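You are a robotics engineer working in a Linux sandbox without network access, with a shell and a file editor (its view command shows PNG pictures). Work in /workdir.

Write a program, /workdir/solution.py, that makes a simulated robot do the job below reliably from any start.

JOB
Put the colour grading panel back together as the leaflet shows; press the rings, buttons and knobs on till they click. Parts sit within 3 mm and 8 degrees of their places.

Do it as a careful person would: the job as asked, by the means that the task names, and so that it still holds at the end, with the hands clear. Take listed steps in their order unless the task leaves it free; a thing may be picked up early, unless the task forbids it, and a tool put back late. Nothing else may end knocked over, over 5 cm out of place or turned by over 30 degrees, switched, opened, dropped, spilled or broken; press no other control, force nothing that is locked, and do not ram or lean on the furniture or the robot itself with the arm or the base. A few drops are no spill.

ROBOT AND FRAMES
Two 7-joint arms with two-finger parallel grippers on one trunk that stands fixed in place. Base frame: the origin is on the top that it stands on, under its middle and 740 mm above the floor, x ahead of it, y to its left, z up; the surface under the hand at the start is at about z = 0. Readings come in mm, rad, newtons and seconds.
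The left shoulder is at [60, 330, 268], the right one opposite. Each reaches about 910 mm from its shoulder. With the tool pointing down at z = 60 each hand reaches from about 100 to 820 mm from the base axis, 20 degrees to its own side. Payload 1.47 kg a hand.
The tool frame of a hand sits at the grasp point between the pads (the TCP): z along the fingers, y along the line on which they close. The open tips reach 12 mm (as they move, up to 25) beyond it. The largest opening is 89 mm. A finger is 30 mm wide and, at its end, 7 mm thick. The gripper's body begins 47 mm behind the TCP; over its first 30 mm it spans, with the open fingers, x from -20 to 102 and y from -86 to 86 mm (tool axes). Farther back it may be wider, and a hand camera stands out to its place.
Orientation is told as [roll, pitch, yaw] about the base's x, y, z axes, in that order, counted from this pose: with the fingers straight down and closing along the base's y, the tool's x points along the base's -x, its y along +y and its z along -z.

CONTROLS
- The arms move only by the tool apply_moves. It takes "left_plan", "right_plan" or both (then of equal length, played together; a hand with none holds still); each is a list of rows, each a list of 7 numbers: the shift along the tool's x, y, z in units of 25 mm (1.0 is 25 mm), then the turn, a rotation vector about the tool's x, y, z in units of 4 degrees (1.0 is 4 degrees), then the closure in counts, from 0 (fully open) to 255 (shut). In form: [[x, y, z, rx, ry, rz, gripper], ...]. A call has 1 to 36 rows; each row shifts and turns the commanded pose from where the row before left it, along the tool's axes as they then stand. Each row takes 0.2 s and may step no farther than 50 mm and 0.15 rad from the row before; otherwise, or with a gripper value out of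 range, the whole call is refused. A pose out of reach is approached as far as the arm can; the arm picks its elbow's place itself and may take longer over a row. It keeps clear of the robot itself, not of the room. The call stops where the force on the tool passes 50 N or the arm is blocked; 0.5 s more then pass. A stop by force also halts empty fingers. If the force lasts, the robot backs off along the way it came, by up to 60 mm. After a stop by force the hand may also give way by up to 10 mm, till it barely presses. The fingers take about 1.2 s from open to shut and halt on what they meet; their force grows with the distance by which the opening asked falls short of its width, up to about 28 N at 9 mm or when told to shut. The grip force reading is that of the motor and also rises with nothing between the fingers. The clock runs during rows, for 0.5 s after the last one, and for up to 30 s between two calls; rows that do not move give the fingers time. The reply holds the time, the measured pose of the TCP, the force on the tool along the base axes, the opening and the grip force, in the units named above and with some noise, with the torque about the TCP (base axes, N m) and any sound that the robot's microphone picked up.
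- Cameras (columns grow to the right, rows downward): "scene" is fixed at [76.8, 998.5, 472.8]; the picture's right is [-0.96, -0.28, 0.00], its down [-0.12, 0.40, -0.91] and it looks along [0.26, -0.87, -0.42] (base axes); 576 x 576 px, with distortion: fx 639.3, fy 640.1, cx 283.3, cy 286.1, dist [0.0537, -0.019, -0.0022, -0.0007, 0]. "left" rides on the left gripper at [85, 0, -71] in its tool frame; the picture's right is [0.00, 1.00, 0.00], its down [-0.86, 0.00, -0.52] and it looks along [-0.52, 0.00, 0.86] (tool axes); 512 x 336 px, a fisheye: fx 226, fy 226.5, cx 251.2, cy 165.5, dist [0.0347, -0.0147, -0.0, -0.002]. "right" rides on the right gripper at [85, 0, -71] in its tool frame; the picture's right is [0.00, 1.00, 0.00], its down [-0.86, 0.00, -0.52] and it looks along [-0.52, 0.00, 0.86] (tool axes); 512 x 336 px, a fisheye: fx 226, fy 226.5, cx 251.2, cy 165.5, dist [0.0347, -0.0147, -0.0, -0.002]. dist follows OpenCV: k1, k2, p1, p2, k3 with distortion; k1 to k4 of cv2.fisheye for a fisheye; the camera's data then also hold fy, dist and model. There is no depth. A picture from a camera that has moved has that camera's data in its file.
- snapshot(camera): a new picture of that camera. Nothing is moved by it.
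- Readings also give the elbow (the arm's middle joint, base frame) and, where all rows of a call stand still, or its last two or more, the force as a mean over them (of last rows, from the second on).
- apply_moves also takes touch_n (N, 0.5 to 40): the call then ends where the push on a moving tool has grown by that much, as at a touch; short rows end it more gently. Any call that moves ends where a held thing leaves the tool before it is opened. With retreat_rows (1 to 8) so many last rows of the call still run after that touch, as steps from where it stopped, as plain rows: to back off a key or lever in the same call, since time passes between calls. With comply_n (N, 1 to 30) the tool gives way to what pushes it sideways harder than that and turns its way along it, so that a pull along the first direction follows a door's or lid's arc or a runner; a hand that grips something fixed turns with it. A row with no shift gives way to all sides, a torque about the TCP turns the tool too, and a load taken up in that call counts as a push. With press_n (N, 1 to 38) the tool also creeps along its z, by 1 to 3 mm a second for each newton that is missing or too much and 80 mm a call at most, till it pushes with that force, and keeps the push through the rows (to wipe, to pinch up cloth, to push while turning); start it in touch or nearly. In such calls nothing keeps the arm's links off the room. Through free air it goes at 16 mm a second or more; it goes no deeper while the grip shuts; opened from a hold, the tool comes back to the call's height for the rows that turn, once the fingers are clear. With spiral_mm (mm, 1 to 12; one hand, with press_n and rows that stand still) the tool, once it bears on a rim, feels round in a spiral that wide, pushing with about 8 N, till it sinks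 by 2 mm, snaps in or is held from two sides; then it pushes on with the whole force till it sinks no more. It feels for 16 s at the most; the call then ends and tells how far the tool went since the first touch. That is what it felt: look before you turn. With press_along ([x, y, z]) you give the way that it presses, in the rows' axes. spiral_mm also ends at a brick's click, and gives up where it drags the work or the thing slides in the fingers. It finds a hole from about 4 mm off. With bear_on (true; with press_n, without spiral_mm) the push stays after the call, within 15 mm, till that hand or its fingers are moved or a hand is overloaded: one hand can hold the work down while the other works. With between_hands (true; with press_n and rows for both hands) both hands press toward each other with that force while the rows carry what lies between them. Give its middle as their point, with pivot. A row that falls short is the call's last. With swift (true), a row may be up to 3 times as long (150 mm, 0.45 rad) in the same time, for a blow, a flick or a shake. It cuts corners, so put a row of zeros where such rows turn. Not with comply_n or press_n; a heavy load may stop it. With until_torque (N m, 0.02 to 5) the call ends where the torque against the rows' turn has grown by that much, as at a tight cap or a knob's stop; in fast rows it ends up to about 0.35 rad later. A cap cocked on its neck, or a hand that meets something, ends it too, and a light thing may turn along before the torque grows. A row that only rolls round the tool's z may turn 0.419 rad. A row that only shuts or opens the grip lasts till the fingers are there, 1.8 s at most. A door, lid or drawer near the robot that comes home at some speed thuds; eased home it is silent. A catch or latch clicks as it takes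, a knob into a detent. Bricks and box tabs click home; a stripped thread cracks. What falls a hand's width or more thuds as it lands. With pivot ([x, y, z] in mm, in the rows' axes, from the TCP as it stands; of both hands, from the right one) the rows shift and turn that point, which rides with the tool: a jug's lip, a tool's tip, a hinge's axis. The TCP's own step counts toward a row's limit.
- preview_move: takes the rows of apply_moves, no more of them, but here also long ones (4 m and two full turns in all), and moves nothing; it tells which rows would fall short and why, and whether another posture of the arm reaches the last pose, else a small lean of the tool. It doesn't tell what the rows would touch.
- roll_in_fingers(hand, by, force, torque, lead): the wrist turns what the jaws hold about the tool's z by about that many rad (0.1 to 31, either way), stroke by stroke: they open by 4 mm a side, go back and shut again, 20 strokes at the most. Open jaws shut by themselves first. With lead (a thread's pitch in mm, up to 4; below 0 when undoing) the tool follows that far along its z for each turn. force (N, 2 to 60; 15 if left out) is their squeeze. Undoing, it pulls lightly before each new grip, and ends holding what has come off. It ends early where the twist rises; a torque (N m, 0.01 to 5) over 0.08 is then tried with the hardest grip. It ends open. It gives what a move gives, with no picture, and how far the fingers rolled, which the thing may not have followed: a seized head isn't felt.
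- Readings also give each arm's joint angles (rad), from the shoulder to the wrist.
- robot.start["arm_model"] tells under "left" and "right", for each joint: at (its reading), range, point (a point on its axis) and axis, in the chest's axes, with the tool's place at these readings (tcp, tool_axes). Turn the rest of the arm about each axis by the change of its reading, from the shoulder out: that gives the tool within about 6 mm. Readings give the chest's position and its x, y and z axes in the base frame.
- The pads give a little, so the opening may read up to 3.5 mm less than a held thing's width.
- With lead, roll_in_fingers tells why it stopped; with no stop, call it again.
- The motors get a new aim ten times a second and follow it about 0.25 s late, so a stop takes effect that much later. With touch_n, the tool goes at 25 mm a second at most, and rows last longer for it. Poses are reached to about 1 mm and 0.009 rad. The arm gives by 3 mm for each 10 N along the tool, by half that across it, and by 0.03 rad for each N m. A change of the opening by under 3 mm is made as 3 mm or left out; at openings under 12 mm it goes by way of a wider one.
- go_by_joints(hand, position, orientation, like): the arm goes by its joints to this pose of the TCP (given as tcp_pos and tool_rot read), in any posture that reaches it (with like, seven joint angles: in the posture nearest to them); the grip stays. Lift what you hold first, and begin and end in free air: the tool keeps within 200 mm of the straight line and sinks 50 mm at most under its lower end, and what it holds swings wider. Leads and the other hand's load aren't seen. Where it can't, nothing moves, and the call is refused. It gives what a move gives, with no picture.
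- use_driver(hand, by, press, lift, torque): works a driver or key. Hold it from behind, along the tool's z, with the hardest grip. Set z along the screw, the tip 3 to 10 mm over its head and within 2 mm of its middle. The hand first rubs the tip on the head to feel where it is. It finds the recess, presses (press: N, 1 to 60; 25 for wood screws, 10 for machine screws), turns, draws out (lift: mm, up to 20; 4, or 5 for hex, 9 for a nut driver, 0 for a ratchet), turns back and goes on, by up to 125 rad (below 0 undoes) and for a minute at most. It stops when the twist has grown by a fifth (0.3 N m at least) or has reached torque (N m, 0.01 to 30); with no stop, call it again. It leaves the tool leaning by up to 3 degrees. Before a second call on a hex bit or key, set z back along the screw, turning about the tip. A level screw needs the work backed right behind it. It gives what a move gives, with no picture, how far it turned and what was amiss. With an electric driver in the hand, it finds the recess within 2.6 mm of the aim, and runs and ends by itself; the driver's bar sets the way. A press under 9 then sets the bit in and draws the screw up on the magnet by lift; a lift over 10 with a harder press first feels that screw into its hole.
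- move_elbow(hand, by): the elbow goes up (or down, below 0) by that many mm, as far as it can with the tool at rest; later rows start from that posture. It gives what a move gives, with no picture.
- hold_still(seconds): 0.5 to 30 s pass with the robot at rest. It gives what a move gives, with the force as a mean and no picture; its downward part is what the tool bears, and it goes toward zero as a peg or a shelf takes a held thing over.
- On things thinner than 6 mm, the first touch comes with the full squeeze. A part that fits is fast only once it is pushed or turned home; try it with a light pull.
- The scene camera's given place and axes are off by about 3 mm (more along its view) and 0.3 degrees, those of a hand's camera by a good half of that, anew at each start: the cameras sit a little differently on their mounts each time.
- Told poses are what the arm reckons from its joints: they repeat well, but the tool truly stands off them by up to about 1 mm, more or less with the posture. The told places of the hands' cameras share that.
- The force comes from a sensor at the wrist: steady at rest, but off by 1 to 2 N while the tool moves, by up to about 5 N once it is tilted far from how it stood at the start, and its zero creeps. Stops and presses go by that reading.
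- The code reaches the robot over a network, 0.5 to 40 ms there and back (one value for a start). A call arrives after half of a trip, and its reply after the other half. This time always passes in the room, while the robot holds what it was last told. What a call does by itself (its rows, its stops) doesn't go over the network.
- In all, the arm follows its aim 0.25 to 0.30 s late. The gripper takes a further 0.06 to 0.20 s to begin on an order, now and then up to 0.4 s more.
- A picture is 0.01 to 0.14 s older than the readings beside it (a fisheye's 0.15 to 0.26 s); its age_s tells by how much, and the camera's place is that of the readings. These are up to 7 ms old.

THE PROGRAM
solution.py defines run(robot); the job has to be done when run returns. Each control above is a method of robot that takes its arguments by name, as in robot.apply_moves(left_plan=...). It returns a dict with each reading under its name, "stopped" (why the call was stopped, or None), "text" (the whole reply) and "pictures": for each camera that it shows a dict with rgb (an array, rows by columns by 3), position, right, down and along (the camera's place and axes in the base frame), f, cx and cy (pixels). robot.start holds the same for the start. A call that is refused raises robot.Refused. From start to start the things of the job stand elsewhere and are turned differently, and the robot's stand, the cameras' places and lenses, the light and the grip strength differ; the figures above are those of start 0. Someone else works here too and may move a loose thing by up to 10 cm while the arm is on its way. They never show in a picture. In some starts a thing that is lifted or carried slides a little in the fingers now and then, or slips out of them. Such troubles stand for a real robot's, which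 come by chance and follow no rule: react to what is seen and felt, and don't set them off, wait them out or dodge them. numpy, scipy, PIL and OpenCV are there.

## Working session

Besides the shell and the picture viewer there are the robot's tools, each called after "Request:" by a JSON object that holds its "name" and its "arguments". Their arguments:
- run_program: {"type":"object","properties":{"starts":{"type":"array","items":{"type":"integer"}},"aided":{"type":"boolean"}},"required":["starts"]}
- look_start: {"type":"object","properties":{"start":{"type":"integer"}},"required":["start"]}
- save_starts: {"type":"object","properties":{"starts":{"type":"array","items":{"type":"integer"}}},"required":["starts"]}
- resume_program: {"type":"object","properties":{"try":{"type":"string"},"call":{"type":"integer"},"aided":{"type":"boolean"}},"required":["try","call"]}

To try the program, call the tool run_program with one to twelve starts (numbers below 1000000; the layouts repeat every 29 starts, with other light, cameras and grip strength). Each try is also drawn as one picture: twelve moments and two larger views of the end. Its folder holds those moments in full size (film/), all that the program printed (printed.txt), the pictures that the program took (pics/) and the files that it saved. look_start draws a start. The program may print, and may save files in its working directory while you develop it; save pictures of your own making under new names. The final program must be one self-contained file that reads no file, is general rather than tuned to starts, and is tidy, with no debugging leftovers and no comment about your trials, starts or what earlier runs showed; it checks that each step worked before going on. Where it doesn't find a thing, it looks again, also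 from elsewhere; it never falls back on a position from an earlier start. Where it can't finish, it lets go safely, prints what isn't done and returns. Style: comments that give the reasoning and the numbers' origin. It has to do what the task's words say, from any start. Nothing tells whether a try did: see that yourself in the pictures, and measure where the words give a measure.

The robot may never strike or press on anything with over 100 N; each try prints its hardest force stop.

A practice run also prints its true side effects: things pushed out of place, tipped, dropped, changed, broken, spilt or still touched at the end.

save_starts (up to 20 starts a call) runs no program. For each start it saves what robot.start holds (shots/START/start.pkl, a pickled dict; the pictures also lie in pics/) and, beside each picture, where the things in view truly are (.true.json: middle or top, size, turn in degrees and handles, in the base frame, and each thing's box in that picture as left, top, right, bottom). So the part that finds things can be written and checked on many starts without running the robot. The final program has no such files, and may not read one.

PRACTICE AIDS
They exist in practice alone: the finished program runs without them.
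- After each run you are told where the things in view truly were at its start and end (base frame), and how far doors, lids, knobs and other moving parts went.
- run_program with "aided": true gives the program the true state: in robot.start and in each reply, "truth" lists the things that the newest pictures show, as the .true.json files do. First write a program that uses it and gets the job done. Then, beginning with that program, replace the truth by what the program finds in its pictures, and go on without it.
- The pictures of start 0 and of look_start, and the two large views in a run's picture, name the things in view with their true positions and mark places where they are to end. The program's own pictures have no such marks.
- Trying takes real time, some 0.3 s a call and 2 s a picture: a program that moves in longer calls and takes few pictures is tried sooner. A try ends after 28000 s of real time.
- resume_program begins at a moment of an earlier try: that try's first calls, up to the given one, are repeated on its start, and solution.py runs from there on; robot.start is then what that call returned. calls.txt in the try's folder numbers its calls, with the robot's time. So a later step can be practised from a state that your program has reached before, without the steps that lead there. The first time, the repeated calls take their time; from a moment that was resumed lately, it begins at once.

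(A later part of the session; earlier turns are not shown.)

View /workdir/runs/037_start117/film.png

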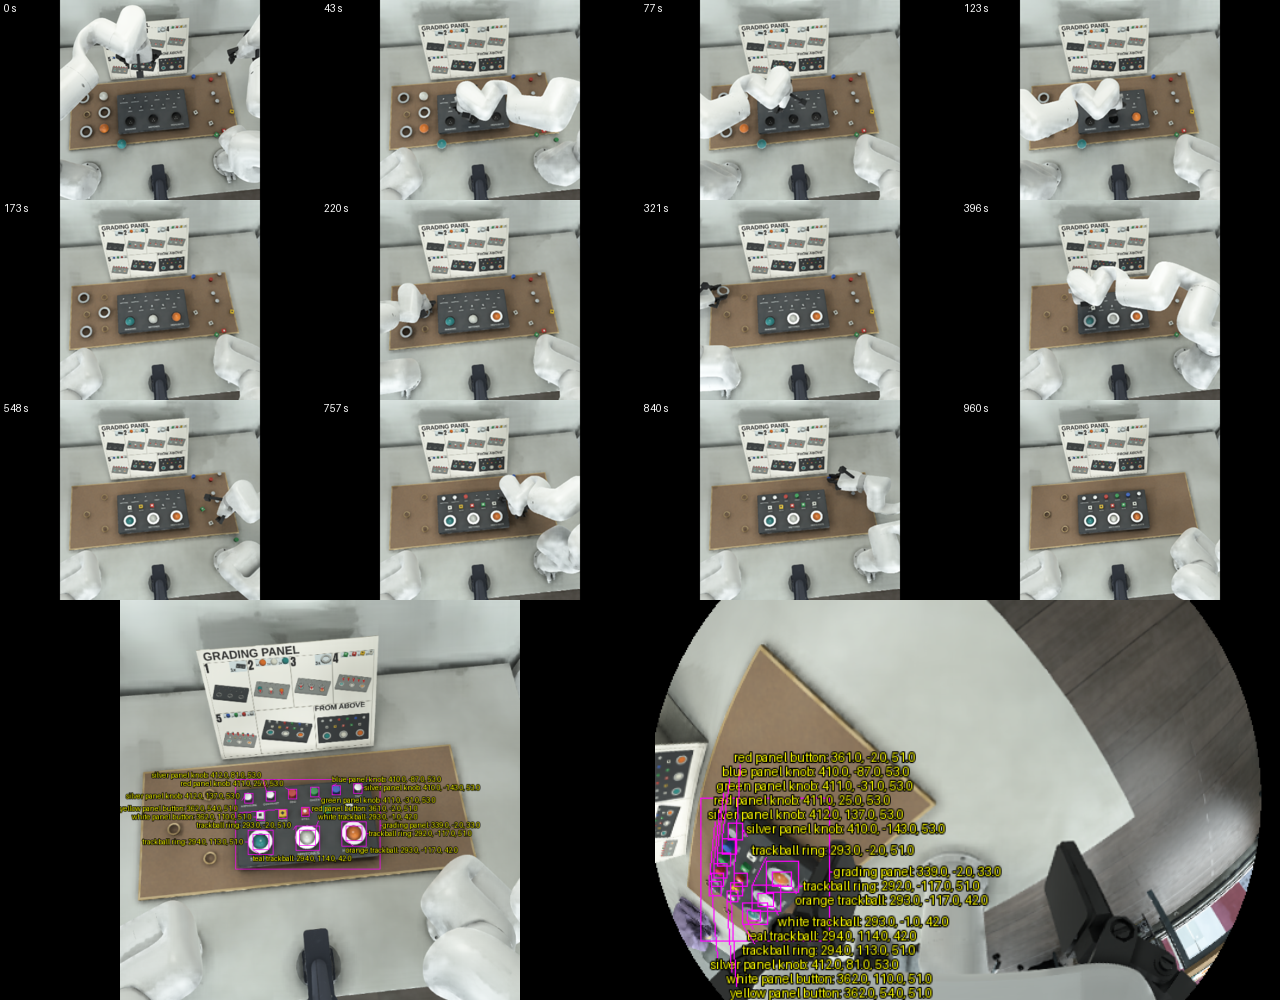

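```bash
cd /workdir && sed -n 420,860p solution.py
```

```text
        return np.r_[(local * found[:, 2:]).sum(1) - np.abs(found[:, 2:]) @ mat.half + 1.5, (x[:2] - mat.middle) / 50]

    x = least_squares(gaps, np.r_[mat.middle, mat.yaw], loss="soft_l1", f_scale=0.7, x_scale=[1, 1, 0.003]).x
    return Plate(x[:2], x[2], mat.half, mat.top)


# ---------------------------------------------------------------- the panel
def rough_panels(views):
    """Likely places of the panel, the best first: a dark rectangle with a pattern of white ink."""
    chart = Chart(3.0, PANEL_TOP)
    image, seen = chart.mosaic(views)
    grey = image.mean(-1)
    dark = seen & (warmth(image) < 0.15) & (hue_and_saturation(image)[1] < 0.4) & (grey < 150)
    body = cv2.morphologyEx(dark.astype(np.uint8), cv2.MORPH_CLOSE, np.ones((5, 5), np.uint8))
    smooth = cv2.medianBlur(grey.astype(np.uint8), 9).astype(np.float32)
    ink = np.clip((grey - smooth) / (smooth + 10) * 2, 0, 1) * body
    ink = cv2.GaussianBlur(ink.astype(np.float32), (0, 0), 1.0)
    body = body.astype(np.float32)
    reach = 72
    cells = (np.moveaxis(np.indices((2 * reach + 1,) * 2), 0, -1) - reach) * chart.step
    found = []
    for yaw in np.radians(np.arange(0, 360, 3)):
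        model = Plate(np.zeros(2), yaw, PANEL_HALF, PANEL_TOP)
        outside, uv = model.outside(cells), model.local(cells)
        inside, border = outside < -4, (outside > 6) & (outside < 20)
        printed = np.zeros(inside.shape, bool)
        for u, v, long, high in LABELS:
            printed |= (np.abs(uv[..., 0] - u) < long) & (np.abs(uv[..., 1] - v) < high + 1)
        shape = inside / inside.sum() - 0.5 * border / border.sum()
        pattern = printed / printed.sum() - inside / inside.sum()
        score = (cv2.filter2D(body, -1, shape.astype(np.float32), borderType=cv2.BORDER_CONSTANT)
                 + 3 * cv2.filter2D(ink, -1, pattern.astype(np.float32), borderType=cv2.BORDER_CONSTANT))
        best = np.unravel_index(score.argmax(), score.shape)
        found.append((score[best], Plate(chart.points[best][:2], yaw, PANEL_HALF, PANEL_TOP)))
    return [panel for _, panel in sorted(found, key=lambda f: -f[0])[:6]]


def read_labels(view, panel, slack, cover=()):
    """The labels seen within slack of where they should be: rows of (index, column, row).
    cover holds the parts that may stand in the way."""
    mask = view.clear.copy()
    for part in cover:
        view.paint_out(mask, hull_points(part))
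    step, axes, found = 0.4, panel.axes(), []
    for index, (u, v, long, high) in enumerate(LABELS):
        middle = panel.place((u, v))
        if view.steepness(middle) < 0.62 or view.sharpness(middle) < 0.55:
            continue
        box = np.rint(np.array([high + 2.2, long + 2.5]) / step).astype(int)
        half = box + int(slack / step)
        points = grid(middle - step * (half[0] * axes[:, 1] + half[1] * axes[:, 0]),
                      step * axes[:, 1], step * axes[:, 0], *(2 * half + 1))
        colours, seen = view.sample(points, mask)
        if seen.mean() < 0.7:
            continue
        grey = colours.mean(-1)
        ground = np.percentile(grey[seen], 30)
        ink = np.clip(grey / (ground + 1) - 1, 0, 3) * seen
        band = cv2.blur(ink, (int(2 * long / step) | 1, int(2 * high / step) | 1), borderType=cv2.BORDER_CONSTANT)
        inner = band[box[0]:-box[0], box[1]:-box[1]]
        row, column = np.unravel_index(inner.argmax(), inner.shape)
        window = np.s_[row:row + 2 * box[0] + 1, column:column + 2 * box[1] + 1]
        if inner.max() < 0.25 or not seen[window].all():
            continue
        weight = np.clip(ink[window] / np.percentile(ink[window], 98) - 0.2, 0, 1)
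        weight /= weight.sum()
        spot = np.tensordot(weight, points[window], 2)
        spread = np.sqrt(np.tensordot(weight, ((points[window] - spot) @ axes[:, :2]) ** 2, 2))
        # Ink spread evenly over a length 2a has a standard deviation of 0.58 a.
        if abs(spread[0] / (0.58 * long) - 1) < 0.14 and spread[1] < 0.58 * high + 0.8:
            found.append((index, *view.project(spot)))
    return np.array(found).reshape(-1, 3)


def fit_panel(panel, sightings, camera):
    """Fits the panel's place to labels read in several views: (view, rows of read_labels).
    If the views' camera is given, its mount is fitted too. Returns the panel and how many labels
    agree with it."""
    start = np.r_[panel.middle, panel.yaw, 0.0]
    # Loose ties keep what the labels leave open. A tool stands off its reading by about 1 mm, and a
    # camera off its told place by 2 mm (more along its view) and 0.003 rad; a label by 0.3 pixels.
    spreads = np.array([30, 30, 0.1, 0.7])
    if camera:
        start, spreads = np.r_[start, camera.mount], np.r_[spreads, 2, 2, 3, [0.003] * 3]

    def misses(x):
        model = Plate(x[:2], x[2], PANEL_HALF, PANEL_TOP + x[3])
        if camera:
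            camera.mount = x[4:].copy()
        out = []
        for view, rows in sightings:
            places = model.place(LABELS[rows[:, 0].astype(int), :2])
            out.append(((view.project(places) - rows[:, 1:]) * view.steepness(places)[:, None] ** 2).ravel())
        return np.concatenate(out + [0.3 * np.r_[x[:3] - start[:3], x[3:]] / spreads])

    x = least_squares(misses, start, loss="soft_l1", f_scale=0.4, x_scale=spreads.clip(0, 2)).x
    agreed = int((norm(misses(x)[:-len(x)].reshape(-1, 2)) < 1.5).sum())
    return Plate(x[:2], x[2], PANEL_HALF, PANEL_TOP), agreed


def settle_panel(panel, views, slacks, cover=(), camera=None):
    agreed = 0
    for slack in slacks:
        sightings = [(view, read_labels(view, panel, slack, cover)) for view in views]
        if sum(len(rows) for _, rows in sightings) < 2:
            return panel, 0
        panel, agreed = fit_panel(panel, sightings, camera)
    return panel, agreed


def find_panel(views, cover=()):
    """The panel's place, or None."""
    fits = [settle_panel(panel, views, (6, 3), cover) for panel in rough_panels(views)]
    panel, agreed = max(fits, key=lambda fit: fit[1])
    return panel if agreed >= 6 else None


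# ---------------------------------------------------------------- the leaflet
@dataclass
class Leaflet:
    """It stands behind the mat and leans back. On it, a runs to the right and h up its face."""
    foot: np.ndarray
    yaw: float
    LEAN, HALF_WIDTH, LENGTH = 0.515, 212.0, 320.0
    # Its picture "from above": the panel's middle (a, h) and the scale.
    PLAN, SCALE = np.array([128.3, 72.0]), 0.393

    def axes(self):
        """Columns: a, h, and the normal that points behind it."""
        return turn(UP * self.yaw) @ turn([0, self.LEAN, 0]) @ np.array([[0, 0, 1], [-1, 0, 0], [0, 1, 0.0]])

    def place(self, ah):
        return at_height(self.foot, 0.0) + np.asarray(ah) @ self.axes()[:, :2].T

    def inside(self, points):
        """How deep these points lie in the leaflet and its stand (below 0: clear of them)."""
        a, h, behind = np.moveaxis((points - at_height(self.foot, 0.0)) @ self.axes(), -1, 0)
        below_top = self.LENGTH * np.cos(self.LEAN) - points[..., 2]
        return np.minimum(np.minimum(behind, self.HALF_WIDTH - np.abs(a)), below_top)

    def outlines(self):
        """Its face in tiles, since the fisheye bends long edges."""
        return [self.place(corners([a, h], [a + 53, h + 78]))
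                for a in np.arange(-4, 4) * 53 for h in 10 + np.arange(4) * 78]


def leaflet_print():
    """The bottom row of the leaflet's pictures, a cell to a mm from (a, h) = (-205, 20): 1 is paper."""
    sheet = np.ones((106, 410), np.float32)
    for shade, outline in ((0.45, [(-183, 88), (-104, 73), (-116, 35), (-195, 50)]),
                           (0.0, [(-73, 117), (46, 94), (29, 38), (-92, 62)]),
                           (0.0, [(61, 34), (196, 34), (196, 110), (61, 110)])):
        cv2.fillConvexPoly(sheet, np.array(outline) + (205, -20), shade)
    for kind, seats in SEATS.items():
        for seat in seats:
            spot = np.rint(Leaflet.PLAN + np.array(seat) * Leaflet.SCALE + (205, -20)).astype(int)
            cv2.circle(sheet, spot, round(SIZE[kind][0] * Leaflet.SCALE), 0.6, -1)
    return sheet


def find_leaflet(views, mat):
    """The leaflet's place, or None: where its print agrees best with the views."""
    sheet = leaflet_print()

    def agreement(x, step):
        cells = np.moveaxis(np.indices(sheet.shape)[::-1], 0, -1)[step // 2::step, step // 2::step] + (-205, 20)
        wanted = cv2.GaussianBlur(sheet, (0, 0), step / 2)[step // 2::step, step // 2::step]
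        points, total = Leaflet(x[:2], x[2]).place(cells), 0.0
        for view in views:
            colours, seen = view.sample(points)
            if seen.sum() > 20:
                grey, model = (v[seen] - v[seen].mean() for v in (colours.mean(-1), wanted))
                fit = grey @ model / (norm(grey) * norm(model) + 1e-6)
                total += (fit - 0.3) * (seen * view.sharpness(points)).mean()
        return total

    views = sorted(views, key=lambda v: -v.sample(Leaflet(mat.place((MAT_HALF[0] + 35, 0))[:2], mat.yaw).place(
        grid(np.array([-200.0, 30]), np.array([0, 20.0]), np.array([40.0, 0]), 5, 11)))[1].sum())[:4]
    x = max((np.r_[mat.place((MAT_HALF[0] + back, side))[:2], mat.yaw]
             for back in range(0, 121, 12) for side in range(-150, 151, 15)), key=lambda x: agreement(x, 10))
    for mm, step in [(8, 6), (4, 4), (4, 4), (2, 3), (2, 3), (1, 2), (0.5, 2)]:
        x = max((x + np.array(d) * [mm, mm, mm / 300] for d in itertools.product((-1, 0, 1), repeat=3)),
                key=lambda x: agreement(x, step))
    return Leaflet(x[:2], x[2]) if agreement(x, 2) > 0.08 else None


def read_leaflet(views, leaflet):
    """The colour that the picture "from above" shows at each seat, kind by kind, or None if
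    these views don't tell it clearly."""
    plan = {}
    for kind, seats in SEATS.items():
        dots = grid(np.full(2, -0.6), np.array([0.3, 0]), np.array([0, 0.3]), 5, 5).reshape(-1, 2) * SIZE[kind][0]
        points = leaflet.place(leaflet.PLAN + (np.array(seats)[:, None] + dots) * leaflet.SCALE)
        colours, seen = map(np.hstack, zip(*(view.sample(points) for view in views)))
        if seen.sum(1).min() < len(dots):
            return None
        hue, saturation = hue_and_saturation((colours * seen[..., None]).sum(1) / seen.sum(1)[:, None])

        def agreement(order):
            return sum(saturation[i] * np.cos(np.radians(hue[i] - HUES[c])) for i, c in enumerate(order) if c in HUES)

        best, *others = sorted(set(itertools.permutations(KIT[kind])), key=agreement, reverse=True)
        if others and agreement(best) - agreement(others[0]) < 0.05:
            return None
        plan[kind] = list(best)
    return plan


# ---------------------------------------------------------------- fitting a part to pictures
# A white button on the grey table differs from it by its edges alone, so all parts are found by
# laying their edges over the pictures, in every pose in which they can rest.
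BINS = 12       # directions of an edge, 15 degrees each
NEUTRAL = 0.3   # an edge weaker than this counts against a pose


def polygon_edges(points, face, pieces, printed):
    """Rows of (point, tangent, the normals of the two faces that meet there, length) round a
    level outline that runs anticlockwise."""
    rows = []
    for a, b in zip(points, np.roll(points, -1, 0)):
        wall = face if printed else unit(np.cross(b - a, UP))
        for t in (np.arange(pieces) + 0.5) / pieces:
            rows.append(np.r_[a + (b - a) * t, unit(b - a), face, wall, norm(b - a) / pieces])
    return rows


def regular(sides, half_width, z, phase=0.0):
    """The corners of a regular polygon whose sides lie half_width from its middle."""
    angles = phase + (2 * np.arange(sides) + 1) * np.pi / sides
    return np.array([level(a) * half_width / np.cos(np.pi / sides) + UP * z for a in angles])


def model_edges(kind, colour):
    wide, high = SIZE[kind]
    sides, pieces = {"button": (4, 5), "knob": (20, 1), "ring": (32, 1)}[kind]
    rows = [row for s in (1, -1) for row in polygon_edges(regular(sides, wide, s * high), s * UP, pieces, False)]
    if kind == "ring":
        rows += polygon_edges(regular(24, RING_BORE, high), UP, 1, True)
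        # From below, the recess for the collar shows, and the bore at its bottom.
        rows += polygon_edges(regular(24, POSTS["ring"][0], -high), -UP, 1, True)
        rows += polygon_edges(regular(24, RING_BORE, high - 1.5), -UP, 1, True)
    elif kind == "knob":
        rows += polygon_edges(regular(8, 3.2, -high), -UP, 1, True)
    else:
        for a in np.arange(4) * np.pi / 2:
            rows += [np.r_[(level(a) + level(a + np.pi / 2)) * wide + UP * z, UP, level(a), level(a + np.pi / 2), 4]
                     for z in (-4, 0, 4)]
        rows += polygon_edges(regular(4, 4.3, -high), -UP, 2, True)
        # The printed signs: a square, a diamond, a dot and a cross.
        cross = np.vstack([np.array([[5, -1.3, high], [5, 1.3, high], [1.3, 1.3, high]]) @ turn(UP * a).T
                           for a in np.arange(4) * np.pi / 2])
        sign = {"white": regular(4, 3.6, high), "yellow": regular(4, 3.2, high, np.pi / 4),
                "red": regular(8, 4.4, high), "green": cross}[colour]
        rows += polygon_edges(sign, UP, max(8 // len(sign), 1), True)
    return np.array(rows)


def visible_edges(kind, edges, middles, axes, eye):
    """For many poses at once: points on the part's edges, their tangents and their weights
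    (the length that each stands for, 0 where it is hidden)."""
    wide, high = SIZE[kind]
    sight = unit(eye - middles)
    if kind == "ball":
        across = unit(np.cross(sight, [1.0, 0, 0]))[:, None]
        other = np.cross(sight[:, None], across)
        angles = (np.arange(32) * np.pi / 16)[:, None]
        # The outline of a near ball is a smaller circle, in front of its middle.
        near = (wide / norm(eye - middles))[:, None, None]
        spokes = np.cos(angles) * across + np.sin(angles) * other
        points = middles[:, None] + wide * (np.sqrt(1 - near ** 2) * spokes + near * sight[:, None])
        return points, np.cross(sight[:, None], spokes), np.full(points.shape[:2], wide * np.pi / 16)
    points, tangents, first, second = (edges[:, i:i + 3] @ axes.transpose(0, 2, 1) for i in (0, 3, 6, 9))
    points = points + middles[:, None]
    rays = unit(eye - points)
    facing = np.maximum((first * rays).sum(-1), (second * rays).sum(-1))
    weights = edges[:, 12] * np.clip(facing / 0.25, 0, 1)
    if kind != "button":
        axis = axes[:, None, :, 2]
        side = unit(np.cross(axis, sight[:, None])) * wide
        line = middles[:, None] + axis * np.linspace(-0.8, 0.8, 5)[:, None] * high
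        points = np.concatenate([points, line + side, line - side], 1)
        tangents = np.concatenate([tangents, np.repeat(axis, 10, 1)], 1)
        weights = np.concatenate([weights, np.full((len(axes), 10), 0.4 * high)], 1)
    return points, tangents, weights


def edge_strengths(colours, seen, pixel):
    """How clearly an edge of each direction shows (0 to 1) in a patch in which a pixel of the
    picture covers this many cells. The cameras blur colour more than brightness, so each is
    taken at its own scale."""
    grey = colours @ np.float32([0.3, 0.59, 0.11])
    light = cv2.GaussianBlur(grey, (0, 0), 4 * pixel)[..., None] + 20
    angles = np.arange(BINS, dtype=np.float32)[:, None, None] * np.pi / BINS
    c, s = np.cos(angles), np.sin(angles)
    missing = 1.0
    tints = colours[..., ::2] - grey[..., None]
    for channels, fine, wide, least in ((grey, 0.65, 3.5, 0.006), (tints, 0.8, 6.0, 0.014)):
        smooth = cv2.GaussianBlur(channels, (0, 0), fine * pixel)
        down, right = (np.atleast_3d(cv2.Sobel(smooth, cv2.CV_32F, dx, 1 - dx)) * np.float32(pixel / 8) / light
                       for dx in (0, 1))
        dd, rr, dr = (down * down).sum(-1), (right * right).sum(-1), (down * right).sum(-1)
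        grain = np.sqrt(np.median((dd + rr)[seen])) if seen.any() else 1.0
        slopes = np.sqrt(np.maximum(dd * c * c + rr * s * s + 2 * dr * c * s, 0))
        # Shadows fall off slowly and edges quickly: what stands above the local mean is edge.
        broad = cv2.GaussianBlur(np.sqrt(dd + rr), (0, 0), wide * pixel)
        crest = cv2.dilate(np.sqrt(dd + rr), np.ones((2 * int(1.5 * fine * pixel + 0.5) + 1,) * 2, np.uint8))
        slopes = np.maximum(slopes - 0.6 * np.roll(slopes, BINS // 2, 0), 0)
        clear = np.maximum(crest - 0.7 * broad, 0) ** 2
        missing = missing * (1 - clear / (clear + max(2.2 * grain, least) ** 2) * (slopes / (crest + 1e-9)) ** 2)
    return (1 - missing).astype(np.float32)


class Patch:
    """The edges that one view shows on a plane through a part. frame holds the plane's axes."""
    STEP = 0.5

    def __init__(self, view, origin, frame, radius, cover=()):
        self.origin, self.frame, self.eye = origin, frame, view.eye
        self.half = int(radius / self.STEP)
        points = grid(origin - (frame[:, 0] + frame[:, 1]) * self.half * self.STEP,
                      frame[:, 0] * self.STEP, frame[:, 1] * self.STEP, *[2 * self.half + 1] * 2)
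        mask = view.clear.copy()
        for outline in cover:
            view.paint_out(mask, outline)
        colours, seen = view.sample(points, mask)
        distance = norm(self.eye - origin)
        slant = abs(unit(self.eye - origin) @ frame[:, 2])
        pixel = distance / view.focal[0] / np.sqrt(slant)
        strengths = edge_strengths(colours, seen, pixel / self.STEP)
        # The mat's rim runs straight through the whole patch; an edge along it tells nothing.
        lines = np.maximum(np.median(strengths, 1, keepdims=True), np.median(strengths, 2, keepdims=True))
        trust = cv2.erode(seen.astype(np.uint8), np.ones((5, 5), np.uint8)) * np.clip(1.3 - 3 * lines, 0, 1)
        self.trust = (trust * slant / max(pixel, 0.7)).astype(np.float32)
        self.gain = (strengths - NEUTRAL) * self.trust

    def cells(self, kind, edges, middles, axes):
        """Where the edges of these poses fall: direction bin, row, column, and their weights."""
        points, tangents, weights = visible_edges(kind, edges, middles, axes, self.eye)
        eye = (self.eye - self.origin) @ self.frame
        rays, tangents = (points - self.eye) @ self.frame, tangents @ self.frame
        spots = (eye[:2] - rays[..., :2] * (eye[2] / rays[..., 2:])) / self.STEP + self.half
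        flat = tangents[..., :2] - rays[..., :2] * (tangents[..., 2:] / rays[..., 2:])
        bins = np.rint(np.arctan2(-flat[..., 0], flat[..., 1]) * BINS / np.pi).astype(int) % BINS
        return bins, spots[..., 0], spots[..., 1], weights * np.minimum(norm(flat), 1)

    def read(self, layers, bins, rows, columns, weights):
        size = 2 * self.half + 1
        rows = np.clip(rows, 0, size - 1) + bins * size
        values = cv2.remap(layers.reshape(-1, size), columns.astype(np.float32), rows.astype(np.float32),
                           cv2.INTER_LINEAR)
        return (values * weights).sum(1)

    def soften(self, mm):
        """The gains, spread so that an edge this far off still scores."""
        reach = np.ones((2 * int(mm / self.STEP) + 1,) * 2, np.uint8)
        return np.array([cv2.GaussianBlur(cv2.dilate(layer, reach), (0, 0), mm / self.STEP) for layer in self.gain])


def attitudes(kind, leaning):
    """The ways a part may stand, about 15 degrees apart: on its faces, and if leaning, all others."""
    if kind == "ball":
        return np.eye(3)[None]
    tilts = np.arange(0, 181, 15) if leaning else np.array([0, 90, 180])
    found = []
    # Nearly on its rim, a ring looks too much like a piece of the panel's or the mat's edge.
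    for tilt in np.radians(tilts[np.abs(tilts - 90) > 15] if kind == "ring" and leaning else tilts):
        count = max(1, round(24 * np.sin(tilt)))
        square = kind == "button" and (leaning or count == 1)
        for toward, spin in itertools.product(np.arange(count) * 2 * np.pi / count, range(6 if square else 1)):
            found.append(turn(UP * toward) @ turn([0, tilt, 0]) @ turn(UP * spin * np.pi / 12))
    return np.array(found)


def unsteadiness(kind, axes):
    """The angle by which these poses are off resting on a face (or on a knob's side)."""
    up = np.abs(axes[:, 2, :])
    if kind == "ball":
        return np.zeros(len(axes))
    nearest = up.max(1) if kind == "button" else np.maximum(up[:, 2], norm(up[:, :2]))
    return np.arccos(np.minimum(nearest, 1))


def climb(judge, middles, axes, spreads, rng):
    """Improves each pose by rounds of small random changes; spreads holds (mm, rad) per round."""
    count, tries = len(middles), 60
    for mm, rad in spreads:
        steps = rng.normal(size=(count, tries, 6)) * np.repeat([mm, rad], 3)
        steps[:, 0] = 0
        turns = Rotation.from_rotvec(steps[..., 3:].reshape(-1, 3)).as_matrix().reshape(count, tries, 3, 3)
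        scores = judge((middles[:, None] + steps[..., :3]).reshape(-1, 3),
                       (turns @ axes[:, None]).reshape(-1, 3, 3)).reshape(count, tries)
        best = np.take_along_axis(steps, np.argsort(-scores)[:, :6, None], 1).mean(1)
        middles, axes = middles + best[:, :3], Rotation.from_rotvec(best[:, 3:]).as_matrix() @ axes
    return middles, axes


def refine(kind, edges, patches, middles, axes, prior):
    """Climbs from rough poses to the best near each. Returns middles, axes, scores, and the
    share of the greatest possible score that each reaches."""
    rng = np.random.default_rng(0)

    def scores(layers, m, a):
        return sum(p.read(layer, *p.cells(kind, edges, m, a)) for p, layer in zip(patches, layers))

    sharp = [p.gain for p in patches]
    for layers, spreads in (([p.soften(0.6) for p in patches], [(1.0, 0.09)] * 3 + [(0.6, 0.06)] * 2),
                            (sharp, [(0.45, 0.045)] * 3 + [(0.25, 0.025)] * 3 + [(0.12, 0.012)] * 2)):
        middles, axes = climb(lambda m, a: scores(layers, m, a) + prior(m, a), middles, axes, spreads, rng)
    total = scores(sharp, middles, axes) + prior(middles, axes)
    return middles, axes, total, total / (scores([p.trust for p in patches], middles, axes) + 20)


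def differ(kind, first, second):
    """Whether two poses are quite different ones, as far as a grip is concerned."""
    if norm(first[0] - second[0]) > 4:
        return True
    if kind == "ball":
        return False
    cosines = first[1].T @ second[1]
    return cosines[2, 2] < np.cos(0.3) or (kind == "button" and np.abs(cosines[0, :2]).max() < np.cos(0.25))


def fit_part(kind, colour, guess, slack, views, ground):
    """The pose in which a part within slack of guess fits the views best.
    ground is the Ground that it rests on."""
    wide, high = SIZE[kind]
    edges = None if kind == "ball" else model_edges(kind, colour)
    frame = ground.mat.axes()
    floors = ground.levels_near(kind, guess, slack + wide + 3)
    origin = at_height(guess, np.mean(floors) + high)
    cover = ground.cover(floors[0] == PANEL_TOP)
    patches = [Patch(view, origin, frame, slack + 1.6 * wide + 14, cover) for view in views]
    may_lean = len(floors) > 1 or ground.panel.outside(guess) < slack + wide

    # All attitudes at all places on a 1.5 mm grid. A shift of the part shifts its outline alike.
    all_axes = attitudes(kind, may_lean)
    cells = int(slack / 1.5)
    shifts = (np.moveaxis(np.indices((2 * cells + 1,) * 2), 0, -1) - cells) * 1.5 @ frame[:, :2].T
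    windows = [sliding_window_view(np.pad(p.soften(0.8), ((0, 0), (3 * cells,) * 2, (3 * cells,) * 2)),
                                   (6 * cells + 1,) * 2, (1, 2))[..., ::3, ::3] for p in patches]
    rough = []
```

```bash
cd /workdir && sed -n 860,1330p solution.py
```

```text
    rough = []
    for floor in floors:
        axes = all_axes if floor == floors[0] else all_axes[unsteadiness(kind, all_axes) < 0.01]
        middles = at_height(np.tile(guess[:2], (len(axes), 1)), floor + reach_along(kind, axes, UP))
        score = np.zeros((len(axes), *shifts.shape[:2]), np.float32)
        for patch, window in zip(patches, windows):
            bins, rows, columns, weights = patch.cells(kind, edges, middles, axes)
            rows, columns = (np.clip(np.rint(i).astype(int), 0, 2 * patch.half) for i in (rows, columns))
            for k in range(bins.shape[1]):
                score += window[bins[:, k], rows[:, k], columns[:, k]] * weights[:, k, None, None].astype(np.float32)
        score = score.reshape(len(axes), -1)
        middles = middles + shifts.reshape(-1, 3)[score.argmax(1)]
        rough += zip(score.max(1) + 0.3 * ground.likelihood(kind, middles, axes, len(views)), middles, axes)

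    starts = []
    for _, *pose in sorted(rough, key=lambda r: -r[0])[:150]:
        if len(starts) < (1 if kind == "ball" else 8) and all(differ(kind, pose, other) for other in starts):
            starts.append(pose)
    middles, axes, totals, shares = refine(kind, edges, patches, *map(np.array, zip(*starts)),
                                           lambda m, a: ground.likelihood(kind, m, a, len(views)))
    best = totals.argmax()
    rivals = [totals[i] for i in range(len(totals)) if differ(kind, (middles[best], axes[best]), (middles[i], axes[i]))]
    return ground.settle(Part(kind, colour, middles[best], np.eye(3) if kind == "ball" else axes[best], totals[best],
                              shares[best], totals[best] - max(rivals, default=0.0), list(views)))


def line_of_sight(part):
    """The direction from a fitted part to the camera that saw it best."""
    return unit(max(part.views, key=lambda view: view.sharpness(part.middle)).eye - part.middle)


def perch(first, second):
    """Two fits from different sides, each set on the ground, disagree about a part that lies on top
    of something. Returns the point where their lines of sight cross, or None if they don't."""
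    rays = np.column_stack([line_of_sight(first), -line_of_sight(second)])
    along = np.linalg.lstsq(rays, second.middle - first.middle, rcond=None)[0]
    cross = 0 < along[0] < 20 and norm(first.middle + rays @ along - second.middle) < 2
    return first.middle + rays[:, 0] * along[0] if cross else None


class Ground:
    """What parts rest on or against: table, mat, panel and leaflet."""

    def __init__(self, mat, panel, leaflet):
        self.mat, self.panel, self.leaflet = mat, panel, leaflet

    def height(self, points):
        return np.where(self.panel.outside(points) < 0, PANEL_TOP, np.where(self.mat.outside(points) < 0, MAT_TOP, 0.0))

    def on_panel(self, kind, middles):
        """A ball below the panel stays 22 mm from its side, so a nearer one lies on its edge."""
        return self.panel.outside(middles) < (10 if kind == "ball" else 0)

    def levels_near(self, kind, point, radius):
        """The heights, rising, of the surfaces on which a part within radius may rest."""
        if self.on_panel(kind, point):
            return [PANEL_TOP]
        outside = self.mat.outside(point)
        return [0.0] * bool(outside > -radius) + [MAT_TOP] * bool(outside < radius)

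    def cover(self, on_panel):
        """The outlines of what can hide a part or be taken for one: the leaflet and, for parts
        beside it, the panel."""
        tiles = [corners([u, v, MAT_TOP - PANEL_TOP], [u + PANEL_HALF[0] / 2, v + PANEL_HALF[1], 0])
                 for u in np.arange(-2, 2) * PANEL_HALF[0] / 2 for v in (-PANEL_HALF[1], 0) if not on_panel]
        return self.leaflet.outlines() + [self.panel.place(tile[:, :2], tile[:, 2]) for tile in tiles]

    def resting(self, kind, middles, axes):
        """For each pose: the height above its support, and its angle off standing flat (0 where
        it may lean), under whichever way of resting suits it best."""
        low = middles[:, 2] - reach_along(kind, axes, UP)
        rim, wall, tilt = self.mat.outside(middles), self.panel.outside(middles), unsteadiness(kind, axes)
        # Nothing stays on the mat with its middle much beyond the rim, and a ball on the table
        # comes no nearer to it than 18 mm.
        gap = low - np.select([self.on_panel(kind, middles), rim < (12 if kind == "ball" else 4)], [PANEL_TOP, MAT_TOP])
        if kind == "ball":
            return gap, tilt, np.zeros(len(gap), bool)
        # Leaning on the mat's rim, a part has its foot on the table; leaning on the panel's side,
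        # on the mat. On the panel it may be propped up by a stem.
        reach = SIZE[kind][0] + 7
        propped_gap = np.select([wall < 0, wall < reach], [np.minimum(gap, 0) + np.maximum(gap - 10, 0), gap], low)
        may_lean = ((rim > -1) & (rim < reach)) | (wall < reach)
        leans = may_lean & ((propped_gap / 0.8) ** 2 + 3 < (gap / 0.8) ** 2 + (tilt / 0.035) ** 2)
        return np.where(leans, propped_gap, gap), np.where(leans, 0, tilt), leans

    def likelihood(self, kind, middles, axes, weight):
        """0 for poses that rest flat, below 0 for those that lean, hover or sink in."""
        gap, tilt, leans = self.resting(kind, middles, axes)
        return -0.6 * weight * (np.minimum((gap / 0.8) ** 2, 25) + np.minimum((tilt / 0.035) ** 2, 25) + 3 * leans)

    def settle(self, part):
        """Sets a fitted part exactly on its support. Pictures tell its distance least well, so it
        slides along the steepest line of sight."""
        gap, tilt, leans = (value[0] for value in self.resting(part.kind, part.middle[None], part.axes[None]))
        if not leans and 0 < tilt < 0.12:
            up = part.axes[2]
            if part.kind == "button" or abs(up[2]) > 0.7:
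                face = np.eye(3)[np.abs(up).argmax()] * np.sign(up)
            else:
                face = unit(up * [1, 1, 0])
            part.axes = turn(swing(part.axes @ face, UP)) @ part.axes
            gap = self.resting(part.kind, part.middle[None], part.axes[None])[0][0]
        if abs(gap) < 5 or part.kind == "ball":
            sight = line_of_sight(part)
            part.middle = part.middle - sight * gap / sight[2]
        return part


# ---------------------------------------------------------------- finding the parts
def samples_round(middle, radii, views):
    """The colours that the views show on level rings round this point."""
    points = middle + np.array([[level(a) * r for a in np.arange(24) * np.pi / 12] for r in radii])
    return np.vstack([colours[seen] for colours, seen in (view.sample(points) for view in views)])


def colour_at(middle, radii, views, names):
    """The colour on rings round this point: one of the named hues, "pale", or None for anything else."""
    colours = samples_round(middle, radii, views)
    if len(colours) < 12:
        return None
    hue, saturation = hue_and_saturation(colours)
    # The mat and the brass stands have the orange ball's hue, but are duller than 0.55.
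    vivid = (saturation > np.where((hue > 12) & (hue < 44), 0.58, 0.38)) & (colours.max(1) > 35)
    for name in sorted(set(names) & set(HUES)):
        if np.mean(vivid & (np.abs(wrap(np.radians(hue - HUES[name]))) < np.radians(20))) > 0.4:
            return name
    return "pale" if np.mean((saturation < 0.2) & (colours.mean(1) > 60)) > 0.5 else None


def kinds_for(shape, colour):
    """The (kind, colour) of the job's parts that a round spot of this shape and colour can be."""
    names = ("white", "silver") if colour == "pale" else (colour,)
    kinds = ("button", "knob") if shape == "small" else (shape,)
    return [(kind, c) for kind in kinds for c in names if c in KIT[kind]]


def round_spots(views, ground, on_panel):
    """Places where the views show a roughly round outline of a part's size: (score, shape, point)."""
    chart = Chart(1.5, 0.0)
    inside = ground.panel.outside(chart.points) < 0
    floor = np.where(ground.mat.outside(chart.points) < 0, MAT_TOP, 0.0)
    # The outline that shows best lies about 15 mm above the support.
    chart.points[..., 2] = 15 + (PANEL_TOP if on_panel else cv2.GaussianBlur(floor, (0, 0), 8))
    shapes = {"small": (10.3,), "sign": (3.6,), "ball": (23.0,), "ring": (RING_BORE, 29.0)}
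    totals = {shape: np.zeros(floor.shape, np.float32) for shape in shapes}
    weights = np.full(floor.shape, 0.03, np.float32)
    for view in views:
        centre = ((view.eye[:2] - chart.LOW) / chart.step).astype(int)
        reach = int(1.3 * view.eye[2] / chart.step)
        window = tuple(slice(max(c - reach, 0), c + reach) for c in centre)
        points = chart.points[window]
        mask = view.clear.copy()
        for outline in ground.cover(on_panel):
            view.paint_out(mask, outline)
        colours, seen = view.sample(points, mask)
        seen = cv2.erode(seen.astype(np.uint8), np.ones((3, 3), np.uint8))
        strengths = edge_strengths(colours, seen > 0, view.eye[2] / view.focal[0] / chart.step) * seen
        strengths = [cv2.dilate(layer, np.ones((3, 3), np.uint8)) for layer in strengths]
        weight = (view.steepness(points) ** 5 * cv2.blur(seen.astype(np.float32), (15, 15)) ** 3).astype(np.float32)
        weights[window] += weight
        for shape, radii in shapes.items():
            arcs = np.array([sum(np.roll(strengths[k % BINS], np.rint(-level(k * np.pi / BINS)[:2] * r / chart.step)
                                         .astype(int), (0, 1)) for r in radii) for k in range(2 * BINS)]) / len(radii)
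            # Two parallel lines are no part: the weaker directions count most.
            across = (arcs[:BINS] + arcs[BINS:]).reshape(4, 3, *seen.shape).mean(1) / 2
            roundness = (across.mean(0) + across.min(0)) / 2
            totals[shape][window] += weight * cv2.dilate(roundness, np.ones((3, 3), np.uint8))
    allowed = (inside == on_panel) & (ground.leaflet.inside(at_height(chart.points, 0.0)) < 0)
    for base, radius in [(b, 68) for b in BASES.values()] + [(np.zeros(2), 55)]:
        allowed &= norm(chart.points[..., :2] - base) > radius
    # A white button's black sign often shows better than its outline.
    totals["small"] = np.maximum(totals["small"], (totals["small"] + cv2.dilate(totals.pop("sign"), None)) / 2)
    spots = []
    for shape in totals:
        score = cv2.GaussianBlur(totals[shape] / weights, (0, 0), 1.2) * allowed
        peaks = (score == cv2.dilate(score, np.ones((17, 17), np.uint8))) & (score > 0.24)
        spots += [(score[i], shape, chart.points[i]) for i in zip(*np.nonzero(peaks))]
    return sorted(spots, key=lambda spot: -spot[0])[:70]


def best_views(views, point, count):
    """The views that show this point most sharply, without a finger in the way."""
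    round_it = point + np.array([[level(a) * 12 for a in np.arange(8) * np.pi / 4]])
    rated = [(view.sharpness(point) * view.sample(round_it)[1].mean() ** 2, i) for i, view in enumerate(views)]
    best = sorted(rated, reverse=True)[:count]
    return [views[i] for rating, i in best if rating > max(0.25, 0.45 * best[0][0])]


def identify(shape, point, slack, views, room):
    """The part at this point, of whichever kind that the panel still lacks fits best, or None."""
    radii, names = ((8.0, 14.0), KIT["ball"]) if shape == "ball" else ((6.0, 7.0), KIT["button"] + KIT["knob"])
    colour = "pale" if shape == "ring" else colour_at(point, radii, views[:1], names)
    fits = [fit_part(*sort, point, slack, views, room) for sort in kinds_for(shape, colour) if room.empty_seats(*sort)]
    if not fits:
        return None
    best, *others = sorted(fits, key=lambda part: -part.score)
    best.lead = min([best.lead] + [best.score - other.score for other in others])
    return best


def least_share(part, room, from_afar=False):
    """The share from which a fit counts as a part. Real ones reach 0.2 to 0.5; stems, collars and
    labels 0.12. A pale part on the grey table is fainter, and so is a small one from afar."""
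    if room.panel.outside(part.middle) < 0:
        return 0.15
    faint = part.colour not in HUES and room.mat.outside(part.middle) > -15 and room.panel.outside(part.middle) > 30
    return 0.11 - 0.15 * faint - 0.15 * (from_afar and SIZE[part.kind][0] < 20)


def overlap(first, second):
    """Whether two parts would take up the same room. A ring has room for a ball in its well."""
    if {first.kind, second.kind} == {"ball", "ring"} and SEATED["ball"] in (first.middle[2], second.middle[2]):
        return False
    return norm(first.middle - second.middle) < 0.8 * (SIZE[first.kind][0] + SIZE[second.kind][0])


def spots_by_panel(panel):
    """A ring that has fallen against the panel's side isn't round from above, so its shape is tried
    all along there."""
    return [(0.3, "ring", at_height(panel.place(uv), 30.0))
            for uv in box_points(-PANEL_HALF - 14, PANEL_HALF + 14, 22) if (np.abs(uv) > PANEL_HALF + 13).any()]


def find_parts(spots, views, room):
    """All that looks like a part at these spots, the clearest first. From this far a faint one may
    be nothing, or another kind; a closer look decides."""
    found, known = [], room.seated()
    for roundness, shape, point in spots:
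        certain = [part for part in found if part.share > 0.15 and (shape == "small" or part.kind in ("ball", "ring"))]
        certain += [part for part in known if (shape, part.kind) != ("ring", "ball")]
        if any(norm((point - part.middle)[:2]) < SIZE[part.kind][0] + 4 for part in certain):
            continue
        near = best_views(views, point, 3)
        part = identify(shape, point, 7.5 if shape == "small" else 12, near, room) if near else None
        if part and max(roundness, roundness + part.share) > 0.3 and part.share > least_share(part, room, True):
            part.promise = roundness + part.share
            found.append(part)
    kept = []
    for part in sorted(found, key=lambda p: -p.promise * SIZE[p.kind][0] ** 0.5):
        if not any(overlap(part, other) for other in [*known, *kept]):
            kept.append(part)
    return sorted(kept, key=lambda p: -p.promise)


def find_stands(views, room):
    """Round things on the mat that are no parts."""
    return [point for roundness, shape, point in round_spots(views, room, False)
            if shape == "small" and roundness > 0.3 and room.mat.outside(point) < -15
            and all(part.distance(point) > 12 for part in room.loose)]


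def end_contrast(part, view):
    """Of the part's end that faces this view: which end it is (1 top, -1 bottom, as fitted), how
    well it shows, and its darkest and brightest spot near the middle over the brightness round them."""
    facing = unit(view.eye - part.middle) @ part.axes[:, 2]
    end = 1 if facing > 0 else -1
    face = grid(np.array([-8.0, -8.0, end * SIZE[part.kind][1]]), np.array([0.5, 0, 0]), np.array([0, 0.5, 0]), 33, 33)
    points = part.middle + face @ part.axes.T
    colours, seen = view.sample(points)
    grey, radius = cv2.blur(colours.mean(-1), (3, 3)) + 5, norm(face[..., :2])
    spots = grey[radius < 2.3] / np.median(grey[(radius > 6) & (radius < 8)])
    return end, abs(facing) * view.sharpness(part.middle) * seen[radius < 6].all(), spots.min(), spots.max()


def turn_top_out(part):
    """Decides which end of a knob or button is its top, since their outlines don't tell: the
    bottom has a dark hole. Returns whether a view showed an end well enough."""
    if part.kind in ("ball", "ring"):
        return True
    end, quality, darkest, brightest = max((end_contrast(part, view) for view in part.views), key=lambda e: e[1])
    if part.kind == "knob":
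        is_top = darkest > 0.78
    elif part.colour in ("red", "green"):
        is_top = brightest * darkest > 1
    else:
        # The black sign is darker than the hole, into which the pale walls throw light.
        is_top = darkest < 0.3 or (darkest < 0.55 and end > 0)
    if quality > 0.3 and is_top != (end > 0):
        part.axes = part.axes * [1, -1, -1]
    return quality > 0.45


def fit_held(held, view):
    """Where the held part sits between the fingers now, in the tool's frame, or None if it isn't
    to be seen. One view hardly tells a shift across the pads from one along them; its weight pulls
    it along them, so that is the looser tie."""
    tool = Pose(view.tcp, view.tool)
    expected = tool.carries(held)
    edges = None if held.kind == "ball" else model_edges(held.kind, held.colour)
    patch = Patch(view, expected.middle, view.tool, 2 * SIZE[held.kind][0] + 25)

    def prior(middles, axes):
        shift = (middles - expected.middle) @ view.tool / [0.8, 0.4, 3.0]
        spin = Rotation.from_matrix(axes @ expected.axes.T).as_rotvec() @ view.tool / [0.015, 0.06, 0.015]
        return -0.8 * (np.log1p(shift ** 2).sum(1) + np.log1p(spin ** 2).sum(1)) - (shift[:, 1] ** 2) / 2

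    starts = [(expected.middle + view.tool[:, 2] * slide, turn(view.tool[:, 1] * pitch) @ expected.axes)
              for slide in (-2, 0, 3, 6) for pitch in (-0.3, 0, 0.3)]
    middles, axes, totals, shares = refine(held.kind, edges, [patch], *map(np.array, zip(*starts)), prior)
    best = totals.argmax()
    return tool.holds(held.moved(middles[best], axes[best])) if shares[best] > 0.05 else None


def has_slid(held, view):
    """Whether the part has clearly shifted or tilted between the fingers since it was taken."""
    seen = fit_held(held, view)
    if seen is None:
        return False
    across_sight = norm(np.cross(seen.middle - held.middle, unit(held.middle - CAMERA)))
    # A well centres its ball by itself.
    return across_sight > 6 if held.kind == "ball" else across_sight > 2.8 or norm(seen.axes[:2, 2]) > 0.25


# ---------------------------------------------------------------- moving a hand
OPEN = 89.0


class Trouble(Exception):
    """A step didn't work out; the job looks again and tries anew."""


class NoWay(Trouble):
    """An arm can't get to any of the poses that would do."""

    def __init__(self, hand):
        super().__init__(f"the {hand.name} hand finds no way there")
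        self.hand = hand


class Missing(Trouble):
    """A part isn't where it should be; it was last seen at place."""

    def __init__(self, part, place, how):
        super().__init__(f"the {part.colour} {part.kind} {how}")
        self.place = place


class Hand:
    def __init__(self, robot, name):
        self.robot, self.name, self.base = robot, name, BASES[name]
        self.side = np.sign(self.base[1])
        self.camera = Camera()
        self.closure = 0
        self.held = None       # the part between the fingers, in the tool's frame
        self.parked = False
        self.clicked = False   # a click was heard since this was last cleared
        self.read(robot.start)
        # Rows count from the commanded pose, which is never told, so it is tracked here.
        self.aim = self.pose

    def read(self, reply):
        axes = Rotation.from_euler("xyz", reply[self.name + "_tool_rot"]).as_matrix() @ DOWN
        self.pose = Pose(np.array(reply[self.name + "_tcp_pos"], float), axes)
        self.opening = float(reply[self.name + "_grip_width"])
        self.joints = reply[self.name + "_joint angles"]
        self.clicked |= any(sound in reply.get("text", "").partition("heard:")[2] for sound in ("snap", "click"))

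    def radius(self, point):
        return norm(point[..., :2] - self.base)

    def outward(self, pose):
        """The yaw at which the camera is on the side away from the arm's base."""
        return heading(pose.back(WRIST).point[:2] - self.base) + np.pi

    def twist(self, pose):
        """How far the last joint is turned from its middle in this pose, about."""
        return wrap(yaw_and_lean(pose.axes)[0] - self.outward(pose))

    def twist_strain(self, pose):
        """A cost for poses near the ends of the last joint, which turns 3.05 rad either way."""
        twist = abs(self.twist(pose))
        return 2 * max(twist - 1.7, 0) + 10 * max(twist - 2.6, 0)

    def strain(self, pose):
        """A cost for poses near the arm's limits, None beyond them. The wrist comes no nearer to the
        base's axis than 185 to 250 mm, by its height, and stays 195 to 725 mm from the shoulder (210 with
        the elbow turned inward). The preview has the last word."""
        wrist = pose.back(WRIST).point
        near, far = self.radius(wrist), norm(wrist - at_height(self.base, 268.0))
        near -= np.clip(0.7 * (290 - wrist[2]), 0, 50)
        if near < 180 or far > 705:
            return None
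        return (max(230 - near, 0) / 15 + max(205 - near, 0) / 4 + max(215 - far, 0) + max(far - 660, 0) / 30
                + self.twist_strain(pose))

    def wound_up(self):
        """Rows let the elbow drift sideways and the wrist flip over, till a joint meets its end.
        In the usual posture the arm lies in one upright plane, with joints 3 and 5 near 0."""
        return abs(self.joints[2]) > 1.0 or abs(self.joints[4]) > 1.7

    def facing_out(self, x, y, z):
        """The pose at this place on the hand's own side, pointing down, with the last joint in its middle."""
        point = np.array([x, y * self.side, z], float)
        return Pose(point, attitude(self.outward(Pose(point, DOWN))))

    def unwind(self, pose):
        """Goes by the joints to a pose high over the table, into the usual posture. False if it can't."""
        usual = [-self.side * heading(pose.point[:2] - self.base), -0.5, 0, 2.3, 0, 1.3, self.side * self.twist(pose)]
        try:
            self.robot.go_by_joints(hand=self.name, position=pose.point.tolist(), like=[float(a) for a in usual],
                                    orientation=[0.0, 0.0, float(yaw_and_lean(pose.axes)[0])])
        except self.robot.Refused:
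            return False
        self.play(self.still())
        return True

    def turning(self, pose):
        """How far the last joint has to turn to get to this pose."""
        return abs(self.twist(pose) - self.side * self.joints[6])

    def sweep(self, start, end, spacing=42):
        """Poses from start to end. The last joint turns the way that keeps it off its ends, and
        the wrist goes round the arm's base instead of across it."""
        (yaw0, lean0), (yaw1, lean1) = yaw_and_lean(start.axes), yaw_and_lean(end.axes)
        felt = self.outward(start) + self.side * self.joints[6]
        yaw0 = felt + wrap(yaw0 - felt)
        yaw1 = self.outward(start) + wrap(self.outward(end) - self.outward(start)) + self.twist(end)
        near0, near1 = (self.radius(pose.back(WRIST).point) for pose in (start, end))
        count = int(max(norm(end.point - start.point) / spacing, (abs(yaw1 - yaw0) + norm(lean1 - lean0)) / 0.145)) + 1
        poses = []
        for t in np.arange(1, count + 1) / count:
            pose = Pose(start.point + (end.point - start.point) * t,
                        attitude(yaw0 + (yaw1 - yaw0) * t, lean0 + (lean1 - lean0) * t))
            spoke = pose.back(WRIST).point[:2] - self.base
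            lack = min(235, near0 + (near1 - near0) * t) - norm(spoke)
            poses.append(pose.shifted(at_height(unit(spoke) * max(lack, 0), 0.0)))
        return poses

    def rows(self, poses, stride):
        """Rows through these poses, none longer than stride mm (None: one row to each pose).
        A row may turn by 0.15 rad at the most."""
        rows, last = [], self.aim
        for pose in poses:
            shift, spin = pose.point - last.point, rotvec(last.axes.T @ pose.axes)
            count = int(np.ceil(max(norm(shift) / stride, norm(spin) / 0.149) - 1e-4)) if stride else 1
            for i in range(count):
                step = shift @ last.axes @ turn(spin * i / count)
                rows.append([*map(float, np.r_[step / 25, np.degrees(spin) / 4] / count), self.closure])
            last = pose
        return rows

    def still(self, count=1):
        return [[0.0] * 6 + [self.closure]] * count

    def can_follow(self, poses):
        thinned = poses[::-(len(poses) // 36 + 1)][::-1]
        try:
            reply = self.robot.preview_move(**{self.name + "_plan": self.rows(thinned, None)})
        except self.robot.Refused:
            return False
        return "short" not in reply["text"]

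    def play(self, rows, **options):
        """One call. Unless told otherwise, the commanded pose is then taken to be the measured one."""
        self.parked = False
        reply = self.robot.apply_moves(**{self.name + "_plan": rows}, **options)
        self.read(reply)
        if self.held and "left the tool" in str(reply["stopped"]):
            # Empty fingers need 1.2 s to shut.
            self.read(self.robot.apply_moves(**{self.name + "_plan": self.still(6)}))
        self.aim = self.pose
        if self.held and self.opening < 4:
            part, self.held = self.held, None
            raise Missing(part, self.pose.point, "has slipped out of the fingers")
        return reply

    def arrive(self, goal):
        """Readings scatter by 0.3 mm round the commanded pose: the mean of both is the best guess."""
        miss, spin = self.pose.point - goal.point, rotvec(goal.axes.T @ self.pose.axes)
        if norm(miss) < 1.2 and norm(spin) < 0.015:
            self.aim = Pose(goal.point + miss / 2, goal.axes @ turn(spin / 2))
```

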